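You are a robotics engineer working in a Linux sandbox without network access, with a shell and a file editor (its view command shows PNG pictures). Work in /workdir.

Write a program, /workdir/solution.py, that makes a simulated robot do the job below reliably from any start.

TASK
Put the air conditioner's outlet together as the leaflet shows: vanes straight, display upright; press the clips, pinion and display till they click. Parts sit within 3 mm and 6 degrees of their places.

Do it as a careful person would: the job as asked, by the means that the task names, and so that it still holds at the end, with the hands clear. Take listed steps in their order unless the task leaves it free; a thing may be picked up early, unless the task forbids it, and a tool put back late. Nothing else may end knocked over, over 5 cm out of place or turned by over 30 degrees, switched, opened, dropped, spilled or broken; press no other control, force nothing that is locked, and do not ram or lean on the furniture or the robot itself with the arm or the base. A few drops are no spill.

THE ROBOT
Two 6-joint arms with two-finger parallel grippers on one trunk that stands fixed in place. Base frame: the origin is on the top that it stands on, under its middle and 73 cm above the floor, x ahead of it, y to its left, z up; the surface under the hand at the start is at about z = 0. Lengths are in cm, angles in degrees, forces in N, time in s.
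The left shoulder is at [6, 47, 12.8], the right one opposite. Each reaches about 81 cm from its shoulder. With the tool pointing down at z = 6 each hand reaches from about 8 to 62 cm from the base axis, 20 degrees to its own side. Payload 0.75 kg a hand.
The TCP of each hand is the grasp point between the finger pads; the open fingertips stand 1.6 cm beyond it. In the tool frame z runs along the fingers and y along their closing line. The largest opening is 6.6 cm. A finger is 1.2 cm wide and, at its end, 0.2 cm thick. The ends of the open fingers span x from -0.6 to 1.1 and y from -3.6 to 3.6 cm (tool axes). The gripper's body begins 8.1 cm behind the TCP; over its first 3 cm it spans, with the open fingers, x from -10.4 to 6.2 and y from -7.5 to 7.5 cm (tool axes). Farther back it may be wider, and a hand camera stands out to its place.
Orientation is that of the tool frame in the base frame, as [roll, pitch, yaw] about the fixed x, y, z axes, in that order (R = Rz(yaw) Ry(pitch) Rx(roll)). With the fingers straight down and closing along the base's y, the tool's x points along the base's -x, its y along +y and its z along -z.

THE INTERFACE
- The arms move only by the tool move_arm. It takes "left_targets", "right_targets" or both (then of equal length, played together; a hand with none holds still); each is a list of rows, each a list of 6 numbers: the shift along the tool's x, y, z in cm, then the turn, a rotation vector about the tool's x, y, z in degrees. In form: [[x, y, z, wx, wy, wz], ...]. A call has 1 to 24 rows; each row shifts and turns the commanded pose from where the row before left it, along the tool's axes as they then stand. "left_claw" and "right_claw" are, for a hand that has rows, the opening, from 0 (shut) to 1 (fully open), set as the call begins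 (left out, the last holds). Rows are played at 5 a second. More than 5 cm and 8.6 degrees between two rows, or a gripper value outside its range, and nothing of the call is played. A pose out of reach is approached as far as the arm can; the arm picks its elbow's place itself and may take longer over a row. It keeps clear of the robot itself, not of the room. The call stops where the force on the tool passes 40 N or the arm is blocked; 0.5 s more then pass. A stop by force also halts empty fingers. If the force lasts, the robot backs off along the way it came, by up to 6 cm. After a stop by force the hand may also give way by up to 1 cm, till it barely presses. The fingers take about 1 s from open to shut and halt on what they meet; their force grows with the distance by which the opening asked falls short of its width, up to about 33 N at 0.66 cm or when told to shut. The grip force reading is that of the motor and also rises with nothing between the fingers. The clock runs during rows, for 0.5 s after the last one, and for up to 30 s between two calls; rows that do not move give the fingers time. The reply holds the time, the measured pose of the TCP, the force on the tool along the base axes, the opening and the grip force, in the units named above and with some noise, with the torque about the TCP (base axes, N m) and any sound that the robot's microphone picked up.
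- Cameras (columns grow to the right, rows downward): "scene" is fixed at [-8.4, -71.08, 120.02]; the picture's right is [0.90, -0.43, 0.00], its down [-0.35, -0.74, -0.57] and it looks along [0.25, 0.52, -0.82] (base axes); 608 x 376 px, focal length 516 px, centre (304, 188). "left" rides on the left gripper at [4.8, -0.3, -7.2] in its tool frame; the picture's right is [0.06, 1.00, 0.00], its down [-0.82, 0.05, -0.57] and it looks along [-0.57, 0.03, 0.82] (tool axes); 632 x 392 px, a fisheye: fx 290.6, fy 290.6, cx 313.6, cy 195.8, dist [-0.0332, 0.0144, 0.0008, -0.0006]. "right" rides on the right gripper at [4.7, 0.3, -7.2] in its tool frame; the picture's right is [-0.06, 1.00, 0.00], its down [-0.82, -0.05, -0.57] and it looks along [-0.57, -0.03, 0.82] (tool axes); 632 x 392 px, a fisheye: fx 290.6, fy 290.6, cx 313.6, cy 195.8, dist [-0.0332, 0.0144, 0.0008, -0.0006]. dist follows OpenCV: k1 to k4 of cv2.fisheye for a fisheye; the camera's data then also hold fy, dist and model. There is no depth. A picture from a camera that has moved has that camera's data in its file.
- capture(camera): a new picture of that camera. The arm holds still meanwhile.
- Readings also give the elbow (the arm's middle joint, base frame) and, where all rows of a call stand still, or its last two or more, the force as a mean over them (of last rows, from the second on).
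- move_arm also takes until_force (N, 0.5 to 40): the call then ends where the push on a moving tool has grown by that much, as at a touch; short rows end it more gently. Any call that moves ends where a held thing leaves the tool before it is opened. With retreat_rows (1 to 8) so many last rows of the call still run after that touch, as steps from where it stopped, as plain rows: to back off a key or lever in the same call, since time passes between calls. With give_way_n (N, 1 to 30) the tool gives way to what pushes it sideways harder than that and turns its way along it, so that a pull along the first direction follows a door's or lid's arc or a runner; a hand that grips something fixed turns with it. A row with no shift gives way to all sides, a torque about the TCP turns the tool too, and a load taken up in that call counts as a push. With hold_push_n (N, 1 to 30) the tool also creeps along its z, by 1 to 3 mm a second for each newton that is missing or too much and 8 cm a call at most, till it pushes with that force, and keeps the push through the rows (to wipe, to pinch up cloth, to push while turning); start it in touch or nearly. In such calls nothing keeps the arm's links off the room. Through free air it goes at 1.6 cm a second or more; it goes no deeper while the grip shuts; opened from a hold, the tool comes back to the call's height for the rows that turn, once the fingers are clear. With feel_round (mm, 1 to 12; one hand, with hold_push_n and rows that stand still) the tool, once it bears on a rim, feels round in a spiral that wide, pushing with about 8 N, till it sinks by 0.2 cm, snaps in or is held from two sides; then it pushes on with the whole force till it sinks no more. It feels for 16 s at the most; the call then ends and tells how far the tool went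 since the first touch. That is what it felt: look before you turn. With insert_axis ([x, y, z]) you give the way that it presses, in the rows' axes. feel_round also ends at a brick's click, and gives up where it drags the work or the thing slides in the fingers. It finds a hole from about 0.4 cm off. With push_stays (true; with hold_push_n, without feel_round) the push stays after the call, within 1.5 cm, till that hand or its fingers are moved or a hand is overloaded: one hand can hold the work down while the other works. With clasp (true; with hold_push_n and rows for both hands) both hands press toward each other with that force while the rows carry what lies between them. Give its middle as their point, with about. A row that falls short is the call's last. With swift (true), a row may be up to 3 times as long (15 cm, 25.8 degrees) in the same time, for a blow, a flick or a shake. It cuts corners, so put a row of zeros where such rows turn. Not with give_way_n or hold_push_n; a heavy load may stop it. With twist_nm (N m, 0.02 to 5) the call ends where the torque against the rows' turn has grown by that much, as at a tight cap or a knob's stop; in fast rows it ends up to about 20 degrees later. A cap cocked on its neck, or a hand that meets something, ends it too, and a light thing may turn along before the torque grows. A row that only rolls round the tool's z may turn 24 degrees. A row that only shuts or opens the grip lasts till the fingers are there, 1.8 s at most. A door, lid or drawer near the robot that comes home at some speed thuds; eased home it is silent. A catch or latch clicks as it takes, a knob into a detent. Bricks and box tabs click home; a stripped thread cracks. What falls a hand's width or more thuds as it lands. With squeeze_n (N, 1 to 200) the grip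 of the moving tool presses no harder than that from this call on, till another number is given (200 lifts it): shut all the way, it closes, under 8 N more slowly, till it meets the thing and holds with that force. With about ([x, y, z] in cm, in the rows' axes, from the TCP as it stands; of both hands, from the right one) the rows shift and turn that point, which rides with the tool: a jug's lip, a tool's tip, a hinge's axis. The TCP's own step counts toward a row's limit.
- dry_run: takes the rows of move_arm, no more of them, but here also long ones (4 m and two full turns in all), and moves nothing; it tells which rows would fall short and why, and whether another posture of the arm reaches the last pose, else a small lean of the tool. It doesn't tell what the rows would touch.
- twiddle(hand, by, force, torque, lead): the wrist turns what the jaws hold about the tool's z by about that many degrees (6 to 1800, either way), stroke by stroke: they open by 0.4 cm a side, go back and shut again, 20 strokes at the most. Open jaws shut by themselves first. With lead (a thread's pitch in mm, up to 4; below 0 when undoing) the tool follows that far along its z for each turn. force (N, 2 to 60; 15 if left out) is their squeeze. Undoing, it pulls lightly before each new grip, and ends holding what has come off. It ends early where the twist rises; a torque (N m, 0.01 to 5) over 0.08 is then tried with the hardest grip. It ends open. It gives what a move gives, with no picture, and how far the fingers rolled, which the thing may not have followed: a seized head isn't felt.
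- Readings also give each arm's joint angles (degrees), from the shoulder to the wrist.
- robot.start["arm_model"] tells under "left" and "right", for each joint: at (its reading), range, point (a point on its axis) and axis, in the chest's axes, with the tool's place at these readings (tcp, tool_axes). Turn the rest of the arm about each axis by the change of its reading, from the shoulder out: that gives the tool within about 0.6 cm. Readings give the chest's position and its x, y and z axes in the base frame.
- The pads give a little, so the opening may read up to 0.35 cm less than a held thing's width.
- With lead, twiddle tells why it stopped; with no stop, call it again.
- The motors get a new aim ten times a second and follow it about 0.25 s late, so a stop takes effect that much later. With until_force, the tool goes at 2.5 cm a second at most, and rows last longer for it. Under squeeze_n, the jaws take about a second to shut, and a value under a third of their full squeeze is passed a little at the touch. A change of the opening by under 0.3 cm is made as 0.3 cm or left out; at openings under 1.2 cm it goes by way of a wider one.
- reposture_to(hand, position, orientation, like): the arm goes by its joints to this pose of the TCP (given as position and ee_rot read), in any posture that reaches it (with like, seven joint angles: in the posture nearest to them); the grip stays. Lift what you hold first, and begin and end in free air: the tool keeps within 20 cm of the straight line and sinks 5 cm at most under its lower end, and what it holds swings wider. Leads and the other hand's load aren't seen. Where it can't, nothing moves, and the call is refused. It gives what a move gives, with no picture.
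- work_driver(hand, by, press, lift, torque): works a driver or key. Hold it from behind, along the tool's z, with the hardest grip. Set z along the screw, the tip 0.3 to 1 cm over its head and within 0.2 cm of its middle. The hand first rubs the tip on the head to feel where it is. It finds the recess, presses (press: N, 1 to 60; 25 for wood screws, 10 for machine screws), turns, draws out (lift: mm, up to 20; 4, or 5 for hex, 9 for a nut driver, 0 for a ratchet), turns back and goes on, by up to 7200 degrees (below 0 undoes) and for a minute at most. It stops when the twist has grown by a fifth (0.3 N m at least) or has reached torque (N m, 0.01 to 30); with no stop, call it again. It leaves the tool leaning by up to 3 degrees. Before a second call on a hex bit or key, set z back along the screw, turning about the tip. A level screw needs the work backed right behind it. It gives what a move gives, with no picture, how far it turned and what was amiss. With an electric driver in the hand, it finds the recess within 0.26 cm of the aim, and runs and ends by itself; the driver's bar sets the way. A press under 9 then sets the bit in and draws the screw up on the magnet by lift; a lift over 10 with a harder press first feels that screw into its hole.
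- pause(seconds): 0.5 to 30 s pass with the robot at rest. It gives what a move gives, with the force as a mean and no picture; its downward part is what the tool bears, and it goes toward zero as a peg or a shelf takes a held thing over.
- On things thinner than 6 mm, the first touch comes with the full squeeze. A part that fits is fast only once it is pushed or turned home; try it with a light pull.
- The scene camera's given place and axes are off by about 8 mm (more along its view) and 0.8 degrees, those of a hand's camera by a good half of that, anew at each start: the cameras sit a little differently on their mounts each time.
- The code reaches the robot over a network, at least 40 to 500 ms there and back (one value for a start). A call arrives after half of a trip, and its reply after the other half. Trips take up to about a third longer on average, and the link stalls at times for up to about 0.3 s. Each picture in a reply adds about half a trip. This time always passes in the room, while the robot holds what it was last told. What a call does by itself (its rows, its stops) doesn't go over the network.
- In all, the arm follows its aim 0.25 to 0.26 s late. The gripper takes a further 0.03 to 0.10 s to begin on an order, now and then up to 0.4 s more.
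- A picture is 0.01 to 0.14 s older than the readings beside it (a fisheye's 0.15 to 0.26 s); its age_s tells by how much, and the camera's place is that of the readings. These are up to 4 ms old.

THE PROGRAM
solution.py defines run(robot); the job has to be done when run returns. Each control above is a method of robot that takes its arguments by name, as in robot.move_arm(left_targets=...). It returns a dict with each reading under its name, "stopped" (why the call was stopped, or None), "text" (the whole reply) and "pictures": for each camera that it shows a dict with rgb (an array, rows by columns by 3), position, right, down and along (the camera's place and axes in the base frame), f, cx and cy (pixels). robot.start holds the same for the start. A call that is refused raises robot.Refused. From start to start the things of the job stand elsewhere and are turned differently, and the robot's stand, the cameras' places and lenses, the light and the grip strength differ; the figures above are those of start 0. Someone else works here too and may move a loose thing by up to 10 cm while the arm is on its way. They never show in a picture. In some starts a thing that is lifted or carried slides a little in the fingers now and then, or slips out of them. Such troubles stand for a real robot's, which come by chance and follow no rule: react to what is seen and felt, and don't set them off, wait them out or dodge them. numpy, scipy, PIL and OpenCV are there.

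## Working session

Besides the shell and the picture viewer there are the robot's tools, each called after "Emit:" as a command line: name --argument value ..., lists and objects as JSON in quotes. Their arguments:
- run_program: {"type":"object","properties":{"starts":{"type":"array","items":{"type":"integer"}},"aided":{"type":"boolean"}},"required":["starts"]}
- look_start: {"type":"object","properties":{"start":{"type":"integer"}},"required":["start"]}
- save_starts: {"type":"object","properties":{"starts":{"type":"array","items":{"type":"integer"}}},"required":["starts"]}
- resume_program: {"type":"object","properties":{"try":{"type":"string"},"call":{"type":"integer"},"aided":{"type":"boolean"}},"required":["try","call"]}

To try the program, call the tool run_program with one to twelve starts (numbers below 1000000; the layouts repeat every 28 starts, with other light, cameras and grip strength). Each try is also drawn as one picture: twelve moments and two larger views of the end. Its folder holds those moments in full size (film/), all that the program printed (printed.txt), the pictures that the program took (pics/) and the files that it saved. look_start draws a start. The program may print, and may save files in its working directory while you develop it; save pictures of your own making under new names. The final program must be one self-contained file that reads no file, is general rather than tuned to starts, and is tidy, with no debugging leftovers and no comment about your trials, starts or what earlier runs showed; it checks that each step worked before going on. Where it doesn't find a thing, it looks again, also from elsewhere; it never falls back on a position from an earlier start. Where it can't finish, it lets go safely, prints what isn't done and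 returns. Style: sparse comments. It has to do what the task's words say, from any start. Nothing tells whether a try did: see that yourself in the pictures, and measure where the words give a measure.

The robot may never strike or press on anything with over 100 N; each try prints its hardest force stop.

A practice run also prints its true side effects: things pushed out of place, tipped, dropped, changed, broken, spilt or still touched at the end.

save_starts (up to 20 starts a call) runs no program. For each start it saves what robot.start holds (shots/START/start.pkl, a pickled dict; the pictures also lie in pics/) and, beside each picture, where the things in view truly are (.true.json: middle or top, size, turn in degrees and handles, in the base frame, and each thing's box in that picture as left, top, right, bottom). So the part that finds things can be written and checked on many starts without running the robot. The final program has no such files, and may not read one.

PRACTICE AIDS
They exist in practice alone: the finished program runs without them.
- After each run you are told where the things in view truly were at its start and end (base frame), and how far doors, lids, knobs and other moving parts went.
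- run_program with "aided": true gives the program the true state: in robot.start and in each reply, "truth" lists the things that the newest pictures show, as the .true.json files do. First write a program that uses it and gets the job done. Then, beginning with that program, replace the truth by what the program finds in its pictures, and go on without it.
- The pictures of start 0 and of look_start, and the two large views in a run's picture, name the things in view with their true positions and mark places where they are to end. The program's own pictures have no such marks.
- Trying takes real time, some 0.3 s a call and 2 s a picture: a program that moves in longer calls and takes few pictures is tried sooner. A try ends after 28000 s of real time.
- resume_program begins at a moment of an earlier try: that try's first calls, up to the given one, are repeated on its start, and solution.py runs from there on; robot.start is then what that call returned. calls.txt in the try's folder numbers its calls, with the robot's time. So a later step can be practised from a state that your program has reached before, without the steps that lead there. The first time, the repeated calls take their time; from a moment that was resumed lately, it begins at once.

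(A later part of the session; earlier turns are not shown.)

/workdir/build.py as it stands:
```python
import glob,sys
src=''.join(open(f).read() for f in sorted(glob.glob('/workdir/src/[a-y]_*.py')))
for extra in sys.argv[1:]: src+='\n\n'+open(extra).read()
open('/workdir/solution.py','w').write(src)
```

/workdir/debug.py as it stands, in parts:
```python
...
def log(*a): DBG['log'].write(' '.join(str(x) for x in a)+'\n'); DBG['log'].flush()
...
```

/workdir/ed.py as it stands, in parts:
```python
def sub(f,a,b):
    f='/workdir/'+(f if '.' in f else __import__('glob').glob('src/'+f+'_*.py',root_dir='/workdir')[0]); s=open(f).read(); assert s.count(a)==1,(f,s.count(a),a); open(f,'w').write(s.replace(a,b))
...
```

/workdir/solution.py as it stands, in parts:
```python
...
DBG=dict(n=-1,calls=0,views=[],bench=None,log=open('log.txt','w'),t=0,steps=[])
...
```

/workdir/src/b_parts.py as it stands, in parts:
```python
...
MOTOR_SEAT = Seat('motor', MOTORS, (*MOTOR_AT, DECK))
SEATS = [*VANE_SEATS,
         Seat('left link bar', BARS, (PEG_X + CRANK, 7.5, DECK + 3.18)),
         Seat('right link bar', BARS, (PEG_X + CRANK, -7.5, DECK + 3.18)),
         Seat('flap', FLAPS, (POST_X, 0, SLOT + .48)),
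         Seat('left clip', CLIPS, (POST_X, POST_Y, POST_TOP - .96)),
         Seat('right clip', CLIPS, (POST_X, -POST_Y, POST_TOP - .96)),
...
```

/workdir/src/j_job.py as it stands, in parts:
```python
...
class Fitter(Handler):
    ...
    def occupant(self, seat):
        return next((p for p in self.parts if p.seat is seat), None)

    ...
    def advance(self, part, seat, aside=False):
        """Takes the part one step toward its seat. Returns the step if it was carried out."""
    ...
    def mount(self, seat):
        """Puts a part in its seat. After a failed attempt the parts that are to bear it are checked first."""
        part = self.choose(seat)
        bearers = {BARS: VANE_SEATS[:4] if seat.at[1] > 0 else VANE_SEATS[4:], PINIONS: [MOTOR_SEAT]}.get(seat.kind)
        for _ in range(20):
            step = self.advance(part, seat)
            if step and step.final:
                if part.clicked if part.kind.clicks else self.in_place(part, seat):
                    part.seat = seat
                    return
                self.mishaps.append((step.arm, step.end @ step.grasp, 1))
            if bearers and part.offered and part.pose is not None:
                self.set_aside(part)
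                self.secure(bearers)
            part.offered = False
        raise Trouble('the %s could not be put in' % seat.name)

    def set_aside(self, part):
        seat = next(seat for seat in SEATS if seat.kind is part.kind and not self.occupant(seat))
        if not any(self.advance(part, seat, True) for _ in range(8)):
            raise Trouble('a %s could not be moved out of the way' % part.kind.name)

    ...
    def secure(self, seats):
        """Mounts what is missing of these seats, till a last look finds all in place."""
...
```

Emit:
run_program --starts '[171,170,152,142,153,129,139,169]' --aided false

```text
start 171: the program ran to its end; ended at 682 s after 458 calls; force stops 0; side effects: none; picture: runs/042_start171/film.png
truly, at the start (base frame, cm): air vane middle [34.3, 41.9, 3.5], turned -122.0 degrees; air vane middle [32.1, 38.3, 3.5], turned -122.0 degrees; air vane middle [29.8, 34.7, 3.5], turned -122.0 degrees; air vane middle [27.6, 31.2, 3.5], turned -122.0 degrees; air vane middle [41.8, 37.2, 3.5], turned -122.0 degrees; air vane middle [39.5, 33.7, 3.5], turned -122.0 degrees; air vane middle [37.3, 30.1, 3.5], turned -122.0 degrees; air vane middle [35.1, 26.5, 3.5], turned -122.0 degrees; link bar middle [39.6, -49.7, 1.2], turned -33.0 degrees; link bar middle [52.0, -42.7, 1.2], turned -77.0 degrees; louvre flap middle [45.9, -0.5, 1.6], turned -89.0 degrees; swing motor middle [41.9, -34.4, 1.5], turned -65.0 degrees; bearing clip middle [39.6, -6.4, 0.6], turned 5.0 degrees; bearing clip middle [18.2, -17.0, 0.6], turned 60.0 degrees; drive pinion middle [19.5, -26.4, 0.9], turned -37.0 degrees; display module middle [56.6, -30.0, 1.1], turned -65.0 degrees
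truly, at the end (base frame, cm): air vane middle [34.3, 41.9, 3.5], turned -122.0 degrees; air vane middle [32.1, 38.3, 3.5], turned -122.0 degrees; air vane middle [29.8, 34.7, 3.5], turned -122.0 degrees; air vane middle [27.6, 31.2, 3.5], turned -122.0 degrees; air vane middle [41.8, 37.2, 3.5], turned -122.0 degrees; air vane middle [39.5, 33.7, 3.5], turned -122.0 degrees; air vane middle [37.3, 30.1, 3.5], turned -122.0 degrees; air vane middle [35.1, 26.5, 3.5], turned -122.0 degrees; link bar middle [39.6, -49.7, 1.2], turned -33.0 degrees; link bar middle [52.0, -42.7, 1.2], turned -77.0 degrees; louvre flap middle [22.6, -2.3, 3.2], turned -90.0 degrees; swing motor middle [29.4, -20.3, 2.3], turned -89.0 degrees; bearing clip middle [39.6, -6.4, 0.6], turned 5.0 degrees; bearing clip middle [18.2, -17.0, 0.6], turned 60.0 degrees; drive pinion middle [29.8, -20.3, 3.7], turned -57.0 degrees; display module middle [56.6, -30.0, 1.1], turned -65.0 degrees
the pinion does not lie as was thought
Not done: vane 1, vane 2, vane 3, vane 4, vane 5, vane 6, vane 7, vane 8, left link bar, right link bar, left clip, right clip, display
MB 221 cpu 60 calls 376 pics 78 clock 682

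start 170: the program ran to its end; ended at 623 s after 447 calls; force stops 0; side effects: none; picture: runs/042_start170/film.png
truly, at the start (base frame, cm): air vane middle [17.9, 36.2, 3.5], turned -77.0 degrees; air vane middle [18.8, 32.1, 3.5], turned -77.0 degrees; air vane middle [19.8, 28.0, 3.5], turned -77.0 degrees; air vane middle [20.7, 23.9, 3.5], turned -77.0 degrees; air vane middle [26.4, 38.2, 3.5], turned -77.0 degrees; air vane middle [27.4, 34.1, 3.5], turned -77.0 degrees; air vane middle [28.3, 30.0, 3.5], turned -77.0 degrees; air vane middle [29.3, 25.9, 3.5], turned -77.0 degrees; link bar middle [24.1, -45.3, 1.2], turned 140.0 degrees; link bar middle [17.3, -23.9, 1.2], turned -74.0 degrees; louvre flap middle [41.0, 4.7, 1.6], turned -85.0 degrees; swing motor middle [57.5, -22.1, 1.5], turned -65.0 degrees; bearing clip middle [35.0, -37.4, 0.6], turned 155.0 degrees; bearing clip middle [31.7, -24.4, 0.6], turned 14.0 degrees; drive pinion middle [48.0, 1.3, 0.9], turned -154.0 degrees; display module middle [41.2, -46.8, 1.1], turned -139.0 degrees
truly, at the end (base frame, cm): air vane middle [19.8, 28.0, 3.5], turned -77.0 degrees; air vane middle [20.7, 23.9, 3.5], turned -77.0 degrees; air vane middle [26.4, 38.2, 3.5], turned -77.0 degrees; air vane middle [29.3, 25.9, 3.5], turned -77.0 degrees; link bar middle [24.1, -45.3, 1.2], turned 140.0 degrees; link bar middle [17.3, -23.9, 1.2], turned -74.0 degrees; louvre flap middle [22.6, -2.3, 3.2], turned -90.0 degrees; swing motor middle [29.4, -20.3, 2.3], turned -88.0 degrees; bearing clip middle [35.0, -37.4, 0.6], turned 155.0 degrees; bearing clip middle [31.7, -24.4, 0.6], turned 14.0 degrees; drive pinion middle [29.8, -20.3, 3.7], turned -147.0 degrees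; display module middle [41.2, -46.8, 1.1], turned -139.0 degrees; link bar rest middle [25.5, -35.8, 0.6], turned -90.0 degrees; vane peg board middle [23.4, 31.0, 1.0], turned -77.0 degrees
Not done: vane 1, vane 2, vane 3, vane 4, vane 5, vane 6, vane 7, vane 8, left link bar, right link bar, left clip, right clip, display
MB 222 cpu 59 calls 361 pics 75 clock 623

start 152: the program ran to its end; ended at 652 s after 424 calls; force stops 0; side effects: none; picture: runs/042_start152/film.png
truly, at the start (base frame, cm): air vane middle [32.5, 41.8, 3.5], turned -114.0 degrees; air vane middle [30.7, 38.0, 3.5], turned -114.0 degrees; air vane middle [29.0, 34.1, 3.5], turned -114.0 degrees; air vane middle [27.3, 30.3, 3.5], turned -114.0 degrees; air vane middle [40.5, 38.1, 3.5], turned -114.0 degrees; air vane middle [38.8, 34.3, 3.5], turned -114.0 degrees; air vane middle [37.0, 30.5, 3.5], turned -114.0 degrees; air vane middle [35.3, 26.7, 3.5], turned -114.0 degrees; link bar middle [6.0, -32.2, 1.2], turned -5.0 degrees; link bar middle [51.3, -41.5, 1.2], turned 99.0 degrees; louvre flap middle [42.1, 0.6, 1.6], turned -87.0 degrees; swing motor middle [9.3, -5.0, 1.5], turned -151.0 degrees; bearing clip middle [52.6, -17.2, 0.6], turned 50.0 degrees; bearing clip middle [31.2, -26.5, 0.6], turned 86.0 degrees; drive pinion middle [56.7, -24.3, 0.9], turned 131.0 degrees; display module middle [32.5, -44.4, 1.1], turned -40.0 degrees
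truly, at the end (base frame, cm): air vane middle [32.5, 41.8, 3.5], turned -114.0 degrees; air vane middle [30.7, 38.0, 3.5], turned -114.0 degrees; air vane middle [29.0, 34.1, 3.5], turned -114.0 degrees; air vane middle [27.3, 30.3, 3.5], turned -114.0 degrees; air vane middle [40.5, 38.1, 3.5], turned -114.0 degrees; air vane middle [38.8, 34.3, 3.5], turned -114.0 degrees; air vane middle [37.0, 30.5, 3.5], turned -114.0 degrees; air vane middle [35.3, 26.7, 3.5], turned -114.0 degrees; link bar middle [6.0, -32.2, 1.2], turned -5.0 degrees; link bar middle [51.3, -41.5, 1.2], turned 99.0 degrees; louvre flap middle [22.6, -2.3, 3.2], turned -90.0 degrees; swing motor middle [29.4, -20.3, 2.3], turned -88.0 degrees; bearing clip middle [52.6, -17.2, 0.6], turned 50.0 degrees; bearing clip middle [31.2, -26.5, 0.6], turned 86.0 degrees; drive pinion middle [29.8, -20.3, 3.7], turned 177.0 degrees; display module middle [32.5, -44.4, 1.1], turned -40.0 degrees
Not done: vane 1, vane 2, vane 3, vane 4, vane 5, vane 6, vane 7, vane 8, left link bar, right link bar, left clip, right clip, display
MB 212 cpu 58 calls 347 pics 72 clock 652

start 142: the program ran to its end; ended at 755 s after 456 calls; force stops 0; side effects: none; picture: runs/042_start142/film.png
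truly, at the start (base frame, cm): air vane middle [17.9, 36.2, 3.5], turned -77.0 degrees; air vane middle [18.8, 32.1, 3.5], turned -77.0 degrees; air vane middle [19.8, 28.0, 3.5], turned -77.0 degrees; air vane middle [20.7, 23.9, 3.5], turned -77.0 degrees; air vane middle [26.4, 38.2, 3.5], turned -77.0 degrees; air vane middle [27.4, 34.1, 3.5], turned -77.0 degrees; air vane middle [28.3, 30.0, 3.5], turned -77.0 degrees; air vane middle [29.3, 25.9, 3.5], turned -77.0 degrees; link bar middle [24.1, -45.3, 1.2], turned 140.0 degrees; link bar middle [17.3, -23.9, 1.2], turned -74.0 degrees; louvre flap middle [41.0, 4.7, 1.6], turned -85.0 degrees; swing motor middle [57.5, -22.1, 1.5], turned -65.0 degrees; bearing clip middle [35.0, -37.4, 0.6], turned 155.0 degrees; bearing clip middle [31.7, -24.4, 0.6], turned 14.0 degrees; drive pinion middle [48.0, 1.3, 0.9], turned -154.0 degrees; display module middle [41.2, -46.8, 1.1], turned -139.0 degrees
truly, at the end (base frame, cm): air vane middle [17.9, 36.2, 3.5], turned -77.0 degrees; air vane middle [18.8, 32.1, 3.5], turned -77.0 degrees; air vane middle [19.8, 28.0, 3.5], turned -77.0 degrees; air vane middle [20.7, 23.9, 3.5], turned -77.0 degrees; air vane middle [26.4, 38.2, 3.5], turned -77.0 degrees; air vane middle [27.4, 34.1, 3.5], turned -77.0 degrees; air vane middle [28.3, 30.0, 3.5], turned -77.0 degrees; air vane middle [29.3, 25.9, 3.5], turned -77.0 degrees; link bar middle [24.1, -45.3, 1.2], turned 140.0 degrees; link bar middle [17.3, -23.9, 1.2], turned -74.0 degrees; louvre flap middle [22.6, -2.3, 3.2], turned -90.0 degrees; swing motor middle [29.4, -20.3, 2.3], turned -88.0 degrees; bearing clip middle [35.0, -37.4, 0.6], turned 155.0 degrees; bearing clip middle [31.7, -24.4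, 0.6], turned 14.0 degrees; drive pinion middle [29.8, -20.3, 3.7], turned -137.0 degrees; display module middle [41.2, -46.8, 1.1], turned -139.0 degrees
the pinion does not lie as was thought
Not done: vane 1, vane 2, vane 3, vane 4, vane 5, vane 6, vane 7, vane 8, left link bar, right link bar, left clip, right clip, display
MB 249 cpu 73 calls 372 pics 77 clock 755

start 153: the program ran to its end; ended at 773 s after 471 calls; force stops 0; side effects: none; picture: runs/042_start153/film.png
truly, at the start (base frame, cm): air vane middle [32.6, 41.6, 3.5], turned -90.0 degrees; air vane middle [32.6, 37.4, 3.5], turned -90.0 degrees; air vane middle [32.6, 33.2, 3.5], turned -90.0 degrees; air vane middle [32.7, 29.0, 3.5], turned -90.0 degrees; air vane middle [41.4, 41.6, 3.5], turned -90.0 degrees; air vane middle [41.4, 37.4, 3.5], turned -90.0 degrees; air vane middle [41.4, 33.2, 3.5], turned -90.0 degrees; air vane middle [41.5, 29.0, 3.5], turned -90.0 degrees; link bar middle [32.0, -45.6, 1.2], turned -20.0 degrees; link bar middle [9.2, -30.8, 1.2], turned -42.0 degrees; louvre flap middle [37.9, 4.2, 1.6], turned -86.0 degrees; swing motor middle [1.2, -8.6, 1.5], turned 14.0 degrees; bearing clip middle [38.9, -15.8, 0.6], turned -102.0 degrees; bearing clip middle [30.5, -8.1, 0.6], turned -79.0 degrees; drive pinion middle [14.4, -22.5, 0.9], turned -110.0 degrees; display module middle [36.4, -22.2, 1.1], turned -4.0 degrees
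truly, at the end (base frame, cm): air vane middle [32.6, 41.6, 3.5], turned -90.0 degrees; air vane middle [32.6, 37.4, 3.5], turned -90.0 degrees; air vane middle [32.6, 33.2, 3.5], turned -90.0 degrees; air vane middle [32.7, 29.0, 3.5], turned -90.0 degrees; air vane middle [41.4, 41.6, 3.5], turned -90.0 degrees; air vane middle [41.4, 37.4, 3.5], turned -90.0 degrees; air vane middle [41.4, 33.2, 3.5], turned -90.0 degrees; air vane middle [41.5, 29.0, 3.5], turned -90.0 degrees; link bar middle [32.0, -45.6, 1.2], turned -20.0 degrees; link bar middle [9.2, -30.8, 1.2], turned -42.0 degrees; louvre flap middle [17.6, 2.8, 3.2], turned -90.0 degrees; swing motor middle [24.4, -15.3, 2.3], turned -88.0 degrees; bearing clip middle [38.9, -15.8, 0.6], turned -102.0 degrees; bearing clip middle [30.5, -8.1, 0.6], turned -79.0 degrees; drive pinion middle [24.8, -15.3, 3.7], turned -107.0 degrees; display module middle [36.4, -22.2, 1.1], turned -4.0 degrees
Not done: vane 1, vane 2, vane 3, vane 4, vane 5, vane 6, vane 7, vane 8, left link bar, right link bar, left clip, right clip, display
MB 240 cpu 74 calls 384 pics 79 clock 772

start 129: the program ran to its end; ended at 668 s after 440 calls; force stops 0; side effects: none; picture: runs/042_start129/film.png
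truly, at the start (base frame, cm): air vane middle [14.8, 34.4, 3.5], turned -61.0 degrees; air vane middle [16.8, 30.7, 3.5], turned -61.0 degrees; air vane middle [18.9, 27.1, 3.5], turned -61.0 degrees; air vane middle [20.9, 23.4, 3.5], turned -61.0 degrees; air vane middle [22.5, 38.7, 3.5], turned -61.0 degrees; air vane middle [24.5, 35.0, 3.5], turned -61.0 degrees; air vane middle [26.5, 31.4, 3.5], turned -61.0 degrees; air vane middle [28.6, 27.7, 3.5], turned -61.0 degrees; link bar middle [34.5, -49.0, 1.2], turned 177.0 degrees; link bar middle [24.2, -25.1, 1.2], turned 14.0 degrees; louvre flap middle [42.3, 5.1, 1.6], turned -104.0 degrees; swing motor middle [44.0, -40.9, 1.5], turned -137.0 degrees; bearing clip middle [8.7, -13.2, 0.6], turned 133.0 degrees; bearing clip middle [40.0, -14.7, 0.6], turned 45.0 degrees; drive pinion middle [43.0, -26.4, 0.9], turned -178.0 degrees; display module middle [48.9, -19.6, 1.1], turned -170.0 degrees
truly, at the end (base frame, cm): air vane middle [14.8, 34.4, 3.5], turned -61.0 degrees; air vane middle [16.8, 30.7, 3.5], turned -61.0 degrees; air vane middle [18.9, 27.1, 3.5], turned -61.0 degrees; air vane middle [20.9, 23.4, 3.5], turned -61.0 degrees; air vane middle [22.5, 38.7, 3.5], turned -61.0 degrees; air vane middle [24.5, 35.0, 3.5], turned -61.0 degrees; air vane middle [26.5, 31.4, 3.5], turned -61.0 degrees; air vane middle [28.6, 27.7, 3.5], turned -61.0 degrees; link bar middle [34.5, -49.0, 1.2], turned 177.0 degrees; link bar middle [24.2, -25.1, 1.2], turned 14.0 degrees; louvre flap middle [22.6, -2.2, 3.2], turned -90.0 degrees; swing motor middle [29.3, -20.3, 2.3], turned -90.0 degrees; bearing clip middle [8.7, -13.2, 0.6], turned 133.0 degrees; bearing clip middle [40.0, -14.7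, 0.6], turned 45.0 degrees; drive pinion middle [29.7, -20.3, 3.7], turned -134.0 degrees; display module middle [48.9, -19.6, 1.1], turned -170.0 degrees
the motor does not lie as was thought
Not done: vane 1, vane 2, vane 3, vane 4, vane 5, vane 6, vane 7, vane 8, left link bar, right link bar, left clip, right clip, display
MB 222 cpu 55 calls 352 pics 77 clock 668

start 139: the program ran to its end; ended at 586 s after 444 calls; force stops 0; side effects: none; picture: runs/042_start139/film.png
truly, at the start (base frame, cm): air vane middle [14.5, 33.7, 3.5], turned -55.0 degrees; air vane middle [16.9, 30.3, 3.5], turned -55.0 degrees; air vane middle [19.3, 26.8, 3.5], turned -55.0 degrees; air vane middle [21.8, 23.4, 3.5], turned -55.0 degrees; air vane middle [21.7, 38.7, 3.5], turned -55.0 degrees; air vane middle [24.1, 35.3, 3.5], turned -55.0 degrees; air vane middle [26.5, 31.9, 3.5], turned -55.0 degrees; air vane middle [29.0, 28.4, 3.5], turned -55.0 degrees; link bar middle [40.6, -24.1, 1.2], turned 20.0 degrees; link bar middle [18.3, -22.4, 0.6], turned -80.0 degrees; louvre flap middle [41.4, -2.3, 1.6], turned -90.0 degrees; swing motor middle [35.7, -37.9, 1.5], turned -65.0 degrees; bearing clip middle [35.3, 5.7, 0.6], turned 117.0 degrees; bearing clip middle [54.5, -27.0, 0.6], turned -99.0 degrees; drive pinion middle [30.3, -44.3, 0.9], turned -155.0 degrees; display module middle [45.8, -43.8, 1.1], turned 77.0 degrees
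truly, at the end (base frame, cm): air vane middle [14.5, 33.7, 3.5], turned -55.0 degrees; air vane middle [16.9, 30.3, 3.5], turned -55.0 degrees; air vane middle [19.3, 26.8, 3.5], turned -55.0 degrees; air vane middle [21.8, 23.4, 3.5], turned -55.0 degrees; air vane middle [21.7, 38.7, 3.5], turned -55.0 degrees; air vane middle [24.1, 35.3, 3.5], turned -55.0 degrees; air vane middle [26.5, 31.9, 3.5], turned -55.0 degrees; air vane middle [29.0, 28.4, 3.5], turned -55.0 degrees; link bar middle [40.6, -24.1, 1.2], turned 20.0 degrees; link bar middle [18.3, -22.4, 0.6], turned -80.0 degrees; louvre flap middle [22.6, -2.2, 3.2], turned -90.0 degrees; swing motor middle [29.4, -20.3, 2.3], turned -89.0 degrees; bearing clip middle [35.3, 5.7, 0.6], turned 117.0 degrees; bearing clip middle [54.5, -27.0, 0.6], turned -99.0 degrees; drive pinion middle [29.8, -20.3, 3.7], turned -108.0 degrees; display module middle [45.8, -43.8, 1.1], turned 77.0 degrees
Not done: vane 1, vane 2, vane 3, vane 4, vane 5, vane 6, vane 7, vane 8, left link bar, right link bar, left clip, right clip, display
MB 218 cpu 58 calls 368 pics 74 clock 586

start 169: the program ran to its end; ended at 784 s after 468 calls; force stops 0; side effects: none; picture: runs/042_start169/film.png
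truly, at the start (base frame, cm): air vane middle [25.8, 39.6, 3.5], turned -99.0 degrees; air vane middle [25.2, 35.4, 3.5], turned -99.0 degrees; air vane middle [24.5, 31.3, 3.5], turned -99.0 degrees; air vane middle [23.9, 27.1, 3.5], turned -99.0 degrees; air vane middle [34.5, 38.2, 3.5], turned -99.0 degrees; air vane middle [33.9, 34.1, 3.5], turned -99.0 degrees; air vane middle [33.2, 29.9, 3.5], turned -99.0 degrees; air vane middle [32.6, 25.8, 3.5], turned -99.0 degrees; link bar middle [8.7, -19.8, 1.2], turned 136.0 degrees; link bar middle [21.1, -26.0, 1.9], turned 55.0 degrees; louvre flap middle [33.9, -2.4, 1.6], turned -87.0 degrees; swing motor middle [-1.8, -19.0, 1.5], turned 76.0 degrees; bearing clip middle [40.9, -28.4, 0.6], turned 175.0 degrees; bearing clip middle [29.7, -34.2, 0.6], turned -49.0 degrees; drive pinion middle [55.1, -19.6, 0.9], turned 117.0 degrees; display module middle [32.4, -25.2, 1.1], turned -128.0 degrees
truly, at the end (base frame, cm): air vane middle [25.8, 39.6, 3.5], turned -99.0 degrees; air vane middle [25.2, 35.4, 3.5], turned -99.0 degrees; air vane middle [24.5, 31.3, 3.5], turned -99.0 degrees; air vane middle [23.9, 27.1, 3.5], turned -99.0 degrees; air vane middle [34.5, 38.2, 3.5], turned -99.0 degrees; air vane middle [33.9, 34.1, 3.5], turned -99.0 degrees; air vane middle [33.2, 29.9, 3.5], turned -99.0 degrees; air vane middle [32.6, 25.8, 3.5], turned -99.0 degrees; link bar middle [8.7, -19.8, 1.2], turned 136.0 degrees; link bar middle [21.1, -26.0, 1.9], turned 55.0 degrees; louvre flap middle [17.6, 2.8, 3.2], turned -90.0 degrees; swing motor middle [24.4, -15.3, 2.3], turned -89.0 degrees; bearing clip middle [40.9, -28.4, 0.6], turned 175.0 degrees; bearing clip middle [29.7, -34.2, 0.6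], turned -49.0 degrees; drive pinion middle [24.8, -15.3, 3.7], turned -98.0 degrees; display module middle [32.4, -25.2, 1.1], turned -128.0 degrees
Not done: vane 1, vane 2, vane 3, vane 4, vane 5, vane 6, vane 7, vane 8, left link bar, right link bar, left clip, right clip, display
MB 217 cpu 67 calls 384 pics 78 clock 784
```

```bash
cd /workdir && for r in runs/042_*; do echo "$(basename $r): $(grep 'PLAN flap' $r/log.txt | sed 's/.*-> //' | tr '\n' ' ') $(grep 'ERROR flap' $r/log.txt | tail -1 | cut -c11-) | $(awk '/PLAN pinion/,0' $r/log.txt | grep 'shaft\|> feel_round\|> press' | tr -s ' ' | tr '\n' ' ')"; done
```

```text
042_start129: [23.4 -2.2  3.1] lean (0, 10) slop 0 up 0 SEAT   [ 0.03 -0.06  0.04 -0.14  0.92  0.01] |  shaft [-0.4 -0.1 -0. ] 0.64  > feel_round  > press 
042_start139: [25.1 -2.   3.1] lean (5, 10) slop 0 up 0 SEAT   [ 0.01 -0.07  0.09  0.04  0.53 -0.01] |  shaft [ 0.69 0.4 -0. ] 0.62  > feel_round  shaft [ 0.46 0.1 -0. ] 0.65  > press 
042_start142: [24.1 -2.3  3.1] lean (0, 10) slop 0 up 0 SEAT   [ 0.02 -0.11  0.06 -0.06  0.9   0.03] |  shaft [ 0.03 0.03 -0. ] 0.59  > press 
042_start152: [24.2 -2.2  3.1] lean (10, 10) slop 0 up 0 SEAT   [ 0.02 -0.21  0.09  0.1   0.96  0.  ] |  shaft [-0.44 0.74 -0. ] 0.63  > press 
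042_start153: [18.7  2.8  3.1] lean (0, 10) slop 0 up 0 SEAT   [ 0.03  0.14  0.04 -0.15  0.95 -0.04] |  shaft [ 0.33 0.41 -0. ] 0.56  > press 
042_start169: [19.1  2.9  3.1] lean (0, 10) slop 0 up 0 SEAT   [ 0.02  0.1   0.05  0.08  0.79 -0.04] |  shaft [ 0.14 0.14 -0. ] 0.74  > feel_round  shaft [ 0.19 0.21 -0. ] 0.72  > press 
042_start170: [24.1 -2.3  3.1] lean (0, 10) slop 0 up 0 SEAT   [ 0.02 -0.18  0.1   0.03  1.22 -0.02] |  shaft [-1.15 -0.1 -0. ] 0.59  > press 
042_start171: [24.4 -1.9  3.1] lean (15, 10) slop 0 up 0 SEAT   [ 0.03 -0.17  0.05 -0.03  1.17  0.  ] |  shaft [ 0. -0. 0.] 0.39  > press 
```

```bash
cd /workdir && export OMP_NUM_THREADS=1 OPENBLAS_NUM_THREADS=1 && cat > tmp/e1.py <<'EOF'
from ed import *
sub('j', '''            if bearers and part.offered and part.pose is not None:
                self.set_aside(part)
                self.secure(bearers)
            part.offered = False
''', '''            if bearers and part.offered:
                self.set_aside(part)
                self.secure(bearers)
''')
sub('j', '''        for _ in range(20):
            step = self.advance(part, seat)
''', '''        for _ in range(20):
            part.offered = False
            step = self.advance(part, seat)
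''')
EOF
PYTHONPATH=$PYTHONPATH:/workdir python3 tmp/e1.py && sed -n '/def mount/,/def review/p' src/j_job.py && cat > tmp/h1.py <<'EOF'
def _assemble(self):
    self.mount(MOTOR_SEAT)
    m=self.occupant(MOTOR_SEAT); home=m.pose
    m.seat=None; self.set_aside(m); m.seat,m.pose=MOTOR_SEAT,home
    log('MOTOR TAKEN OUT')
    self.mount(SEATS[14])
Fitter.assemble=_assemble
EOF
python3 build.py debug.py tmp/h1.py
```

```text
    def mount(self, seat):
        """Puts a part in its seat. After a failed attempt the parts that are to bear it are checked first."""
        part = self.choose(seat)
        bearers = {BARS: VANE_SEATS[:4] if seat.at[1] > 0 else VANE_SEATS[4:], PINIONS: [MOTOR_SEAT]}.get(seat.kind)
        for _ in range(20):
            part.offered = False
            step = self.advance(part, seat)
            if step and step.final:
                if part.clicked if part.kind.clicks else self.in_place(part, seat):
                    part.seat = seat
                    return
                self.mishaps.append((step.arm, step.end @ step.grasp, 1))
            if bearers and part.offered:
                self.set_aside(part)
                self.secure(bearers)
        raise Trouble('the %s could not be put in' % seat.name)

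    def set_aside(self, part):
        seat = next(seat for seat in SEATS if seat.kind is part.kind and not self.occupant(seat))
        if not any(self.advance(part, seat, True) for _ in range(8)):
            raise Trouble('a %s could not be moved out of the way' % part.kind.name)

    def review(self, seats):
```

Emit:
run_program --starts '[170,152,153]' --aided false

```text
start 170: the program ran to its end; ended at 908 s after 624 calls; force stops 0; side effects: none; picture: runs/043_start170/film.png
truly, at the start (base frame, cm): air vane middle [17.9, 36.2, 3.5], turned -77.0 degrees; air vane middle [18.8, 32.1, 3.5], turned -77.0 degrees; air vane middle [19.8, 28.0, 3.5], turned -77.0 degrees; air vane middle [20.7, 23.9, 3.5], turned -77.0 degrees; air vane middle [26.4, 38.2, 3.5], turned -77.0 degrees; air vane middle [27.4, 34.1, 3.5], turned -77.0 degrees; air vane middle [28.3, 30.0, 3.5], turned -77.0 degrees; air vane middle [29.3, 25.9, 3.5], turned -77.0 degrees; link bar middle [24.1, -45.3, 1.2], turned 140.0 degrees; link bar middle [17.3, -23.9, 1.2], turned -74.0 degrees; louvre flap middle [41.0, 4.7, 1.6], turned -85.0 degrees; swing motor middle [57.5, -22.1, 1.5], turned -65.0 degrees; bearing clip middle [35.0, -37.4, 0.6], turned 155.0 degrees; bearing clip middle [31.7, -24.4, 0.6], turned 14.0 degrees; drive pinion middle [48.0, 1.3, 0.9], turned -154.0 degrees; display module middle [41.2, -46.8, 1.1], turned -139.0 degrees
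truly, at the end (base frame, cm): air vane middle [17.9, 36.2, 3.5], turned -77.0 degrees; air vane middle [18.8, 32.1, 3.5], turned -77.0 degrees; air vane middle [19.8, 28.0, 3.5], turned -77.0 degrees; air vane middle [20.7, 23.9, 3.5], turned -77.0 degrees; air vane middle [26.4, 38.2, 3.5], turned -77.0 degrees; air vane middle [27.4, 34.1, 3.5], turned -77.0 degrees; air vane middle [28.3, 30.0, 3.5], turned -77.0 degrees; air vane middle [29.3, 25.9, 3.5], turned -77.0 degrees; link bar middle [24.1, -45.3, 1.2], turned 140.0 degrees; link bar middle [17.3, -23.9, 1.2], turned -74.0 degrees; louvre flap middle [41.0, 4.7, 1.6], turned -85.0 degrees; swing motor middle [29.4, -20.3, 2.3], turned -90.0 degrees; bearing clip middle [35.0, -37.4, 0.6], turned 155.0 degrees; bearing clip middle [31.7, -24.4, 0.6], turned 14.0 degrees; drive pinion middle [29.8, -20.3, 3.7], turned 9.0 degrees; display module middle [41.2, -46.8, 1.1], turned -139.0 degrees
the pinion did not click
the pinion does not lie as was thought
the pinion has slid in the fingers
Not done: vane 1, vane 2, vane 3, vane 4, vane 5, vane 6, vane 7, vane 8, left link bar, right link bar, flap, left clip, right clip, display
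MB 313 cpu 129 calls 520 pics 95 clock 908

start 152: the program ran to its end; ended at 994 s after 633 calls; force stops 0; side effects: none; picture: runs/043_start152/film.png
truly, at the start (base frame, cm): air vane middle [32.5, 41.8, 3.5], turned -114.0 degrees; air vane middle [30.7, 38.0, 3.5], turned -114.0 degrees; air vane middle [29.0, 34.1, 3.5], turned -114.0 degrees; air vane middle [27.3, 30.3, 3.5], turned -114.0 degrees; air vane middle [40.5, 38.1, 3.5], turned -114.0 degrees; air vane middle [38.8, 34.3, 3.5], turned -114.0 degrees; air vane middle [37.0, 30.5, 3.5], turned -114.0 degrees; air vane middle [35.3, 26.7, 3.5], turned -114.0 degrees; link bar middle [6.0, -32.2, 1.2], turned -5.0 degrees; link bar middle [51.3, -41.5, 1.2], turned 99.0 degrees; louvre flap middle [42.1, 0.6, 1.6], turned -87.0 degrees; swing motor middle [9.3, -5.0, 1.5], turned -151.0 degrees; bearing clip middle [52.6, -17.2, 0.6], turned 50.0 degrees; bearing clip middle [31.2, -26.5, 0.6], turned 86.0 degrees; drive pinion middle [56.7, -24.3, 0.9], turned 131.0 degrees; display module middle [32.5, -44.4, 1.1], turned -40.0 degrees
truly, at the end (base frame, cm): air vane middle [32.5, 41.8, 3.5], turned -114.0 degrees; air vane middle [30.7, 38.0, 3.5], turned -114.0 degrees; air vane middle [29.0, 34.1, 3.5], turned -114.0 degrees; air vane middle [27.3, 30.3, 3.5], turned -114.0 degrees; air vane middle [40.5, 38.1, 3.5], turned -114.0 degrees; air vane middle [38.8, 34.3, 3.5], turned -114.0 degrees; air vane middle [37.0, 30.5, 3.5], turned -114.0 degrees; air vane middle [35.3, 26.7, 3.5], turned -114.0 degrees; link bar middle [6.0, -32.2, 1.2], turned -5.0 degrees; link bar middle [51.3, -41.5, 1.2], turned 99.0 degrees; louvre flap middle [42.1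, 0.6, 1.6], turned -87.0 degrees; swing motor middle [29.4, -20.3, 2.3], turned -91.0 degrees; bearing clip middle [52.6, -17.2, 0.6], turned 50.0 degrees; bearing clip middle [31.2, -26.5, 0.6], turned 86.0 degrees; drive pinion middle [29.8, -20.4, 3.7], turned -34.0 degrees; display module middle [32.5, -44.4, 1.1], turned -40.0 degrees
the pinion did not click
the pinion has slid in the fingers
the pinion does not lie as was thought
Not done: vane 1, vane 2, vane 3, vane 4, vane 5, vane 6, vane 7, vane 8, left link bar, right link bar, flap, left clip, right clip, display
MB 233 cpu 120 calls 534 pics 93 clock 994

start 153: the program ran to its end; ended at 1200 s after 694 calls; force stops 1, the hardest at 40 N; side effects: none; picture: runs/043_start153/film.png
truly, at the start (base frame, cm): air vane middle [32.6, 41.6, 3.5], turned -90.0 degrees; air vane middle [32.6, 37.4, 3.5], turned -90.0 degrees; air vane middle [32.6, 33.2, 3.5], turned -90.0 degrees; air vane middle [32.7, 29.0, 3.5], turned -90.0 degrees; air vane middle [41.4, 41.6, 3.5], turned -90.0 degrees; air vane middle [41.4, 37.4, 3.5], turned -90.0 degrees; air vane middle [41.4, 33.2, 3.5], turned -90.0 degrees; air vane middle [41.5, 29.0, 3.5], turned -90.0 degrees; link bar middle [32.0, -45.6, 1.2], turned -20.0 degrees; link bar middle [9.2, -30.8, 1.2], turned -42.0 degrees; louvre flap middle [37.9, 4.2, 1.6], turned -86.0 degrees; swing motor middle [1.2, -8.6, 1.5], turned 14.0 degrees; bearing clip middle [38.9, -15.8, 0.6], turned -102.0 degrees; bearing clip middle [30.5, -8.1, 0.6], turned -79.0 degrees; drive pinion middle [14.4, -22.5, 0.9], turned -110.0 degrees; display module middle [36.4, -22.2, 1.1], turned -4.0 degrees
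truly, at the end (base frame, cm): air vane middle [32.6, 41.6, 3.5], turned -90.0 degrees; air vane middle [32.6, 37.4, 3.5], turned -90.0 degrees; air vane middle [32.6, 33.2, 3.5], turned -90.0 degrees; air vane middle [32.7, 29.0, 3.5], turned -90.0 degrees; air vane middle [41.4, 41.6, 3.5], turned -90.0 degrees; air vane middle [41.4, 37.4, 3.5], turned -90.0 degrees; air vane middle [41.4, 33.2, 3.5], turned -90.0 degrees; air vane middle [41.5, 29.0, 3.5], turned -90.0 degrees; link bar middle [32.0, -45.6, 1.2], turned -20.0 degrees; link bar middle [9.2, -30.8, 1.2], turned -42.0 degrees; louvre flap middle [37.9, 4.2, 1.6], turned -86.0 degrees; swing motor middle [24.4, -15.3, 2.3], turned -88.0 degrees; bearing clip middle [38.9, -15.8, 0.6], turned -102.0 degrees; bearing clip middle [30.5, -8.1, 0.6], turned -79.0 degrees; drive pinion middle [24.8, -15.2, 3.7], turned -178.0 degrees; display module middle [36.4, -22.2, 1.1], turned -4.0 degrees
the motor does not lie as was thought
the pinion did not click
Not done: vane 1, vane 2, vane 3, vane 4, vane 5, vane 6, vane 7, vane 8, left link bar, right link bar, flap, left clip, right clip, display
MB 343 cpu 162 calls 588 pics 103 clock 1200
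```

```bash
cd /workdir && n=$(grep -n "REPLY.*force" runs/043_start153/log.txt | head -1 | cut -d: -f1); sed -n "$((n-9)),$((n+3))p" runs/043_start153/log.txt | cut -c1-170; grep "PLAN\|^##" runs/043_start153/log.txt | cut -c1-140 | head -9
```

```text
   > rise
## the pinion did not click
   > take_stock
[78 r c371 H 0.76 d[ 0.03 -0.59 -0.93]]
     grip 0.87 of 0.87 [ 0.   -0.01  0.   -0.06  0.08 -0.01] w 2.05
PLAN pinion t787 c371 right from [ 10.1 -22.2   6.1] lean (0, 0) w 2.16 -> [ 31.  -31.5   0. ] lean (0, 0) slop 0 up 0 
   > set_down
[79 r c374 H 0.62 d[ 0.53  0.36 -0.14]]
     grip 0.68 of 0.51 0.68 [ 0.02 -0.01  0.08 -0.26 -0.07 -0.04] w 2.05
   REPLY right stopped in row 5 (right hand): the force on the tool passed its limit at 40 N (the readings are from after the stop); the commanded pose is now the measure
      steer step 0.35 push None from [ 6.1 -1.3 21.4  1.  -1.7 -0.3]
   REPLY right None ['stops so far: 1, the hardest at 40 N']
        cmd  -4.3   0.9  -3.5 | off   5.0  -0.8  21.3    0.9  -1.4   0.0 | F  -5.0  -0.8   4.3 b 4.3 push -0.2
PLAN motor t478 c210 right from [ 0.8 -8.3  1.4] lean (-15, 0) w 2.80 -> [ 24.3 -15.3   0.8] lean (-15, 0) slop 0 up 0 SEAT
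PLAN motor t604 c281 right from [ 23.9 -15.4   2.4] lean (0, 0) w 2.80 -> [ 31.2 -31.3   0. ] lean (0, 0) slop 0 up 0 
## the motor does not lie as was thought
PLAN motor t639 c288 right from [ 23.9 -15.4   2.4] lean (0, 0) w 2.80 -> [ 31.2 -31.3   0. ] lean (0, 0) slop 0 up 0 
PLAN pinion t720 c329 right from [ 13.8 -22.4   0.9] lean (0, 0) w 2.16 -> [ 24.3 -15.3   2.9] lean (0, 0) slop 0 up 0 SEAT
## the pinion did not click
PLAN pinion t787 c371 right from [ 10.1 -22.2   6.1] lean (0, 0) w 2.16 -> [ 31.  -31.5   0. ] lean (0, 0) slop 0 up 0 
PLAN motor t839 c395 right from [ 30.5 -31.9   1.3] lean (-1, 0) w 2.80 -> [ 24.3 -15.3   0.8] lean (0, 0) slop 0 up 0 SEAT
PLAN pinion t926 c448 right from [ 29.  -34.9   0.9] lean (-35, 0) w 2.16 -> [ 31.  -31.5   1.2] lean (50, 0) slop 5 up 90 
```

```bash
cd /workdir && export OMP_NUM_THREADS=1 OPENBLAS_NUM_THREADS=1 && python3 build.py && python3 -c "import solution" && grep -c "DBG\|log(" solution.py; cp -r src src_v12; cp solution.py tmp/clean_044.py; md5sum solution.py
```

```text
1
e542e7217236be9d1d88410abd79244b  solution.py
```

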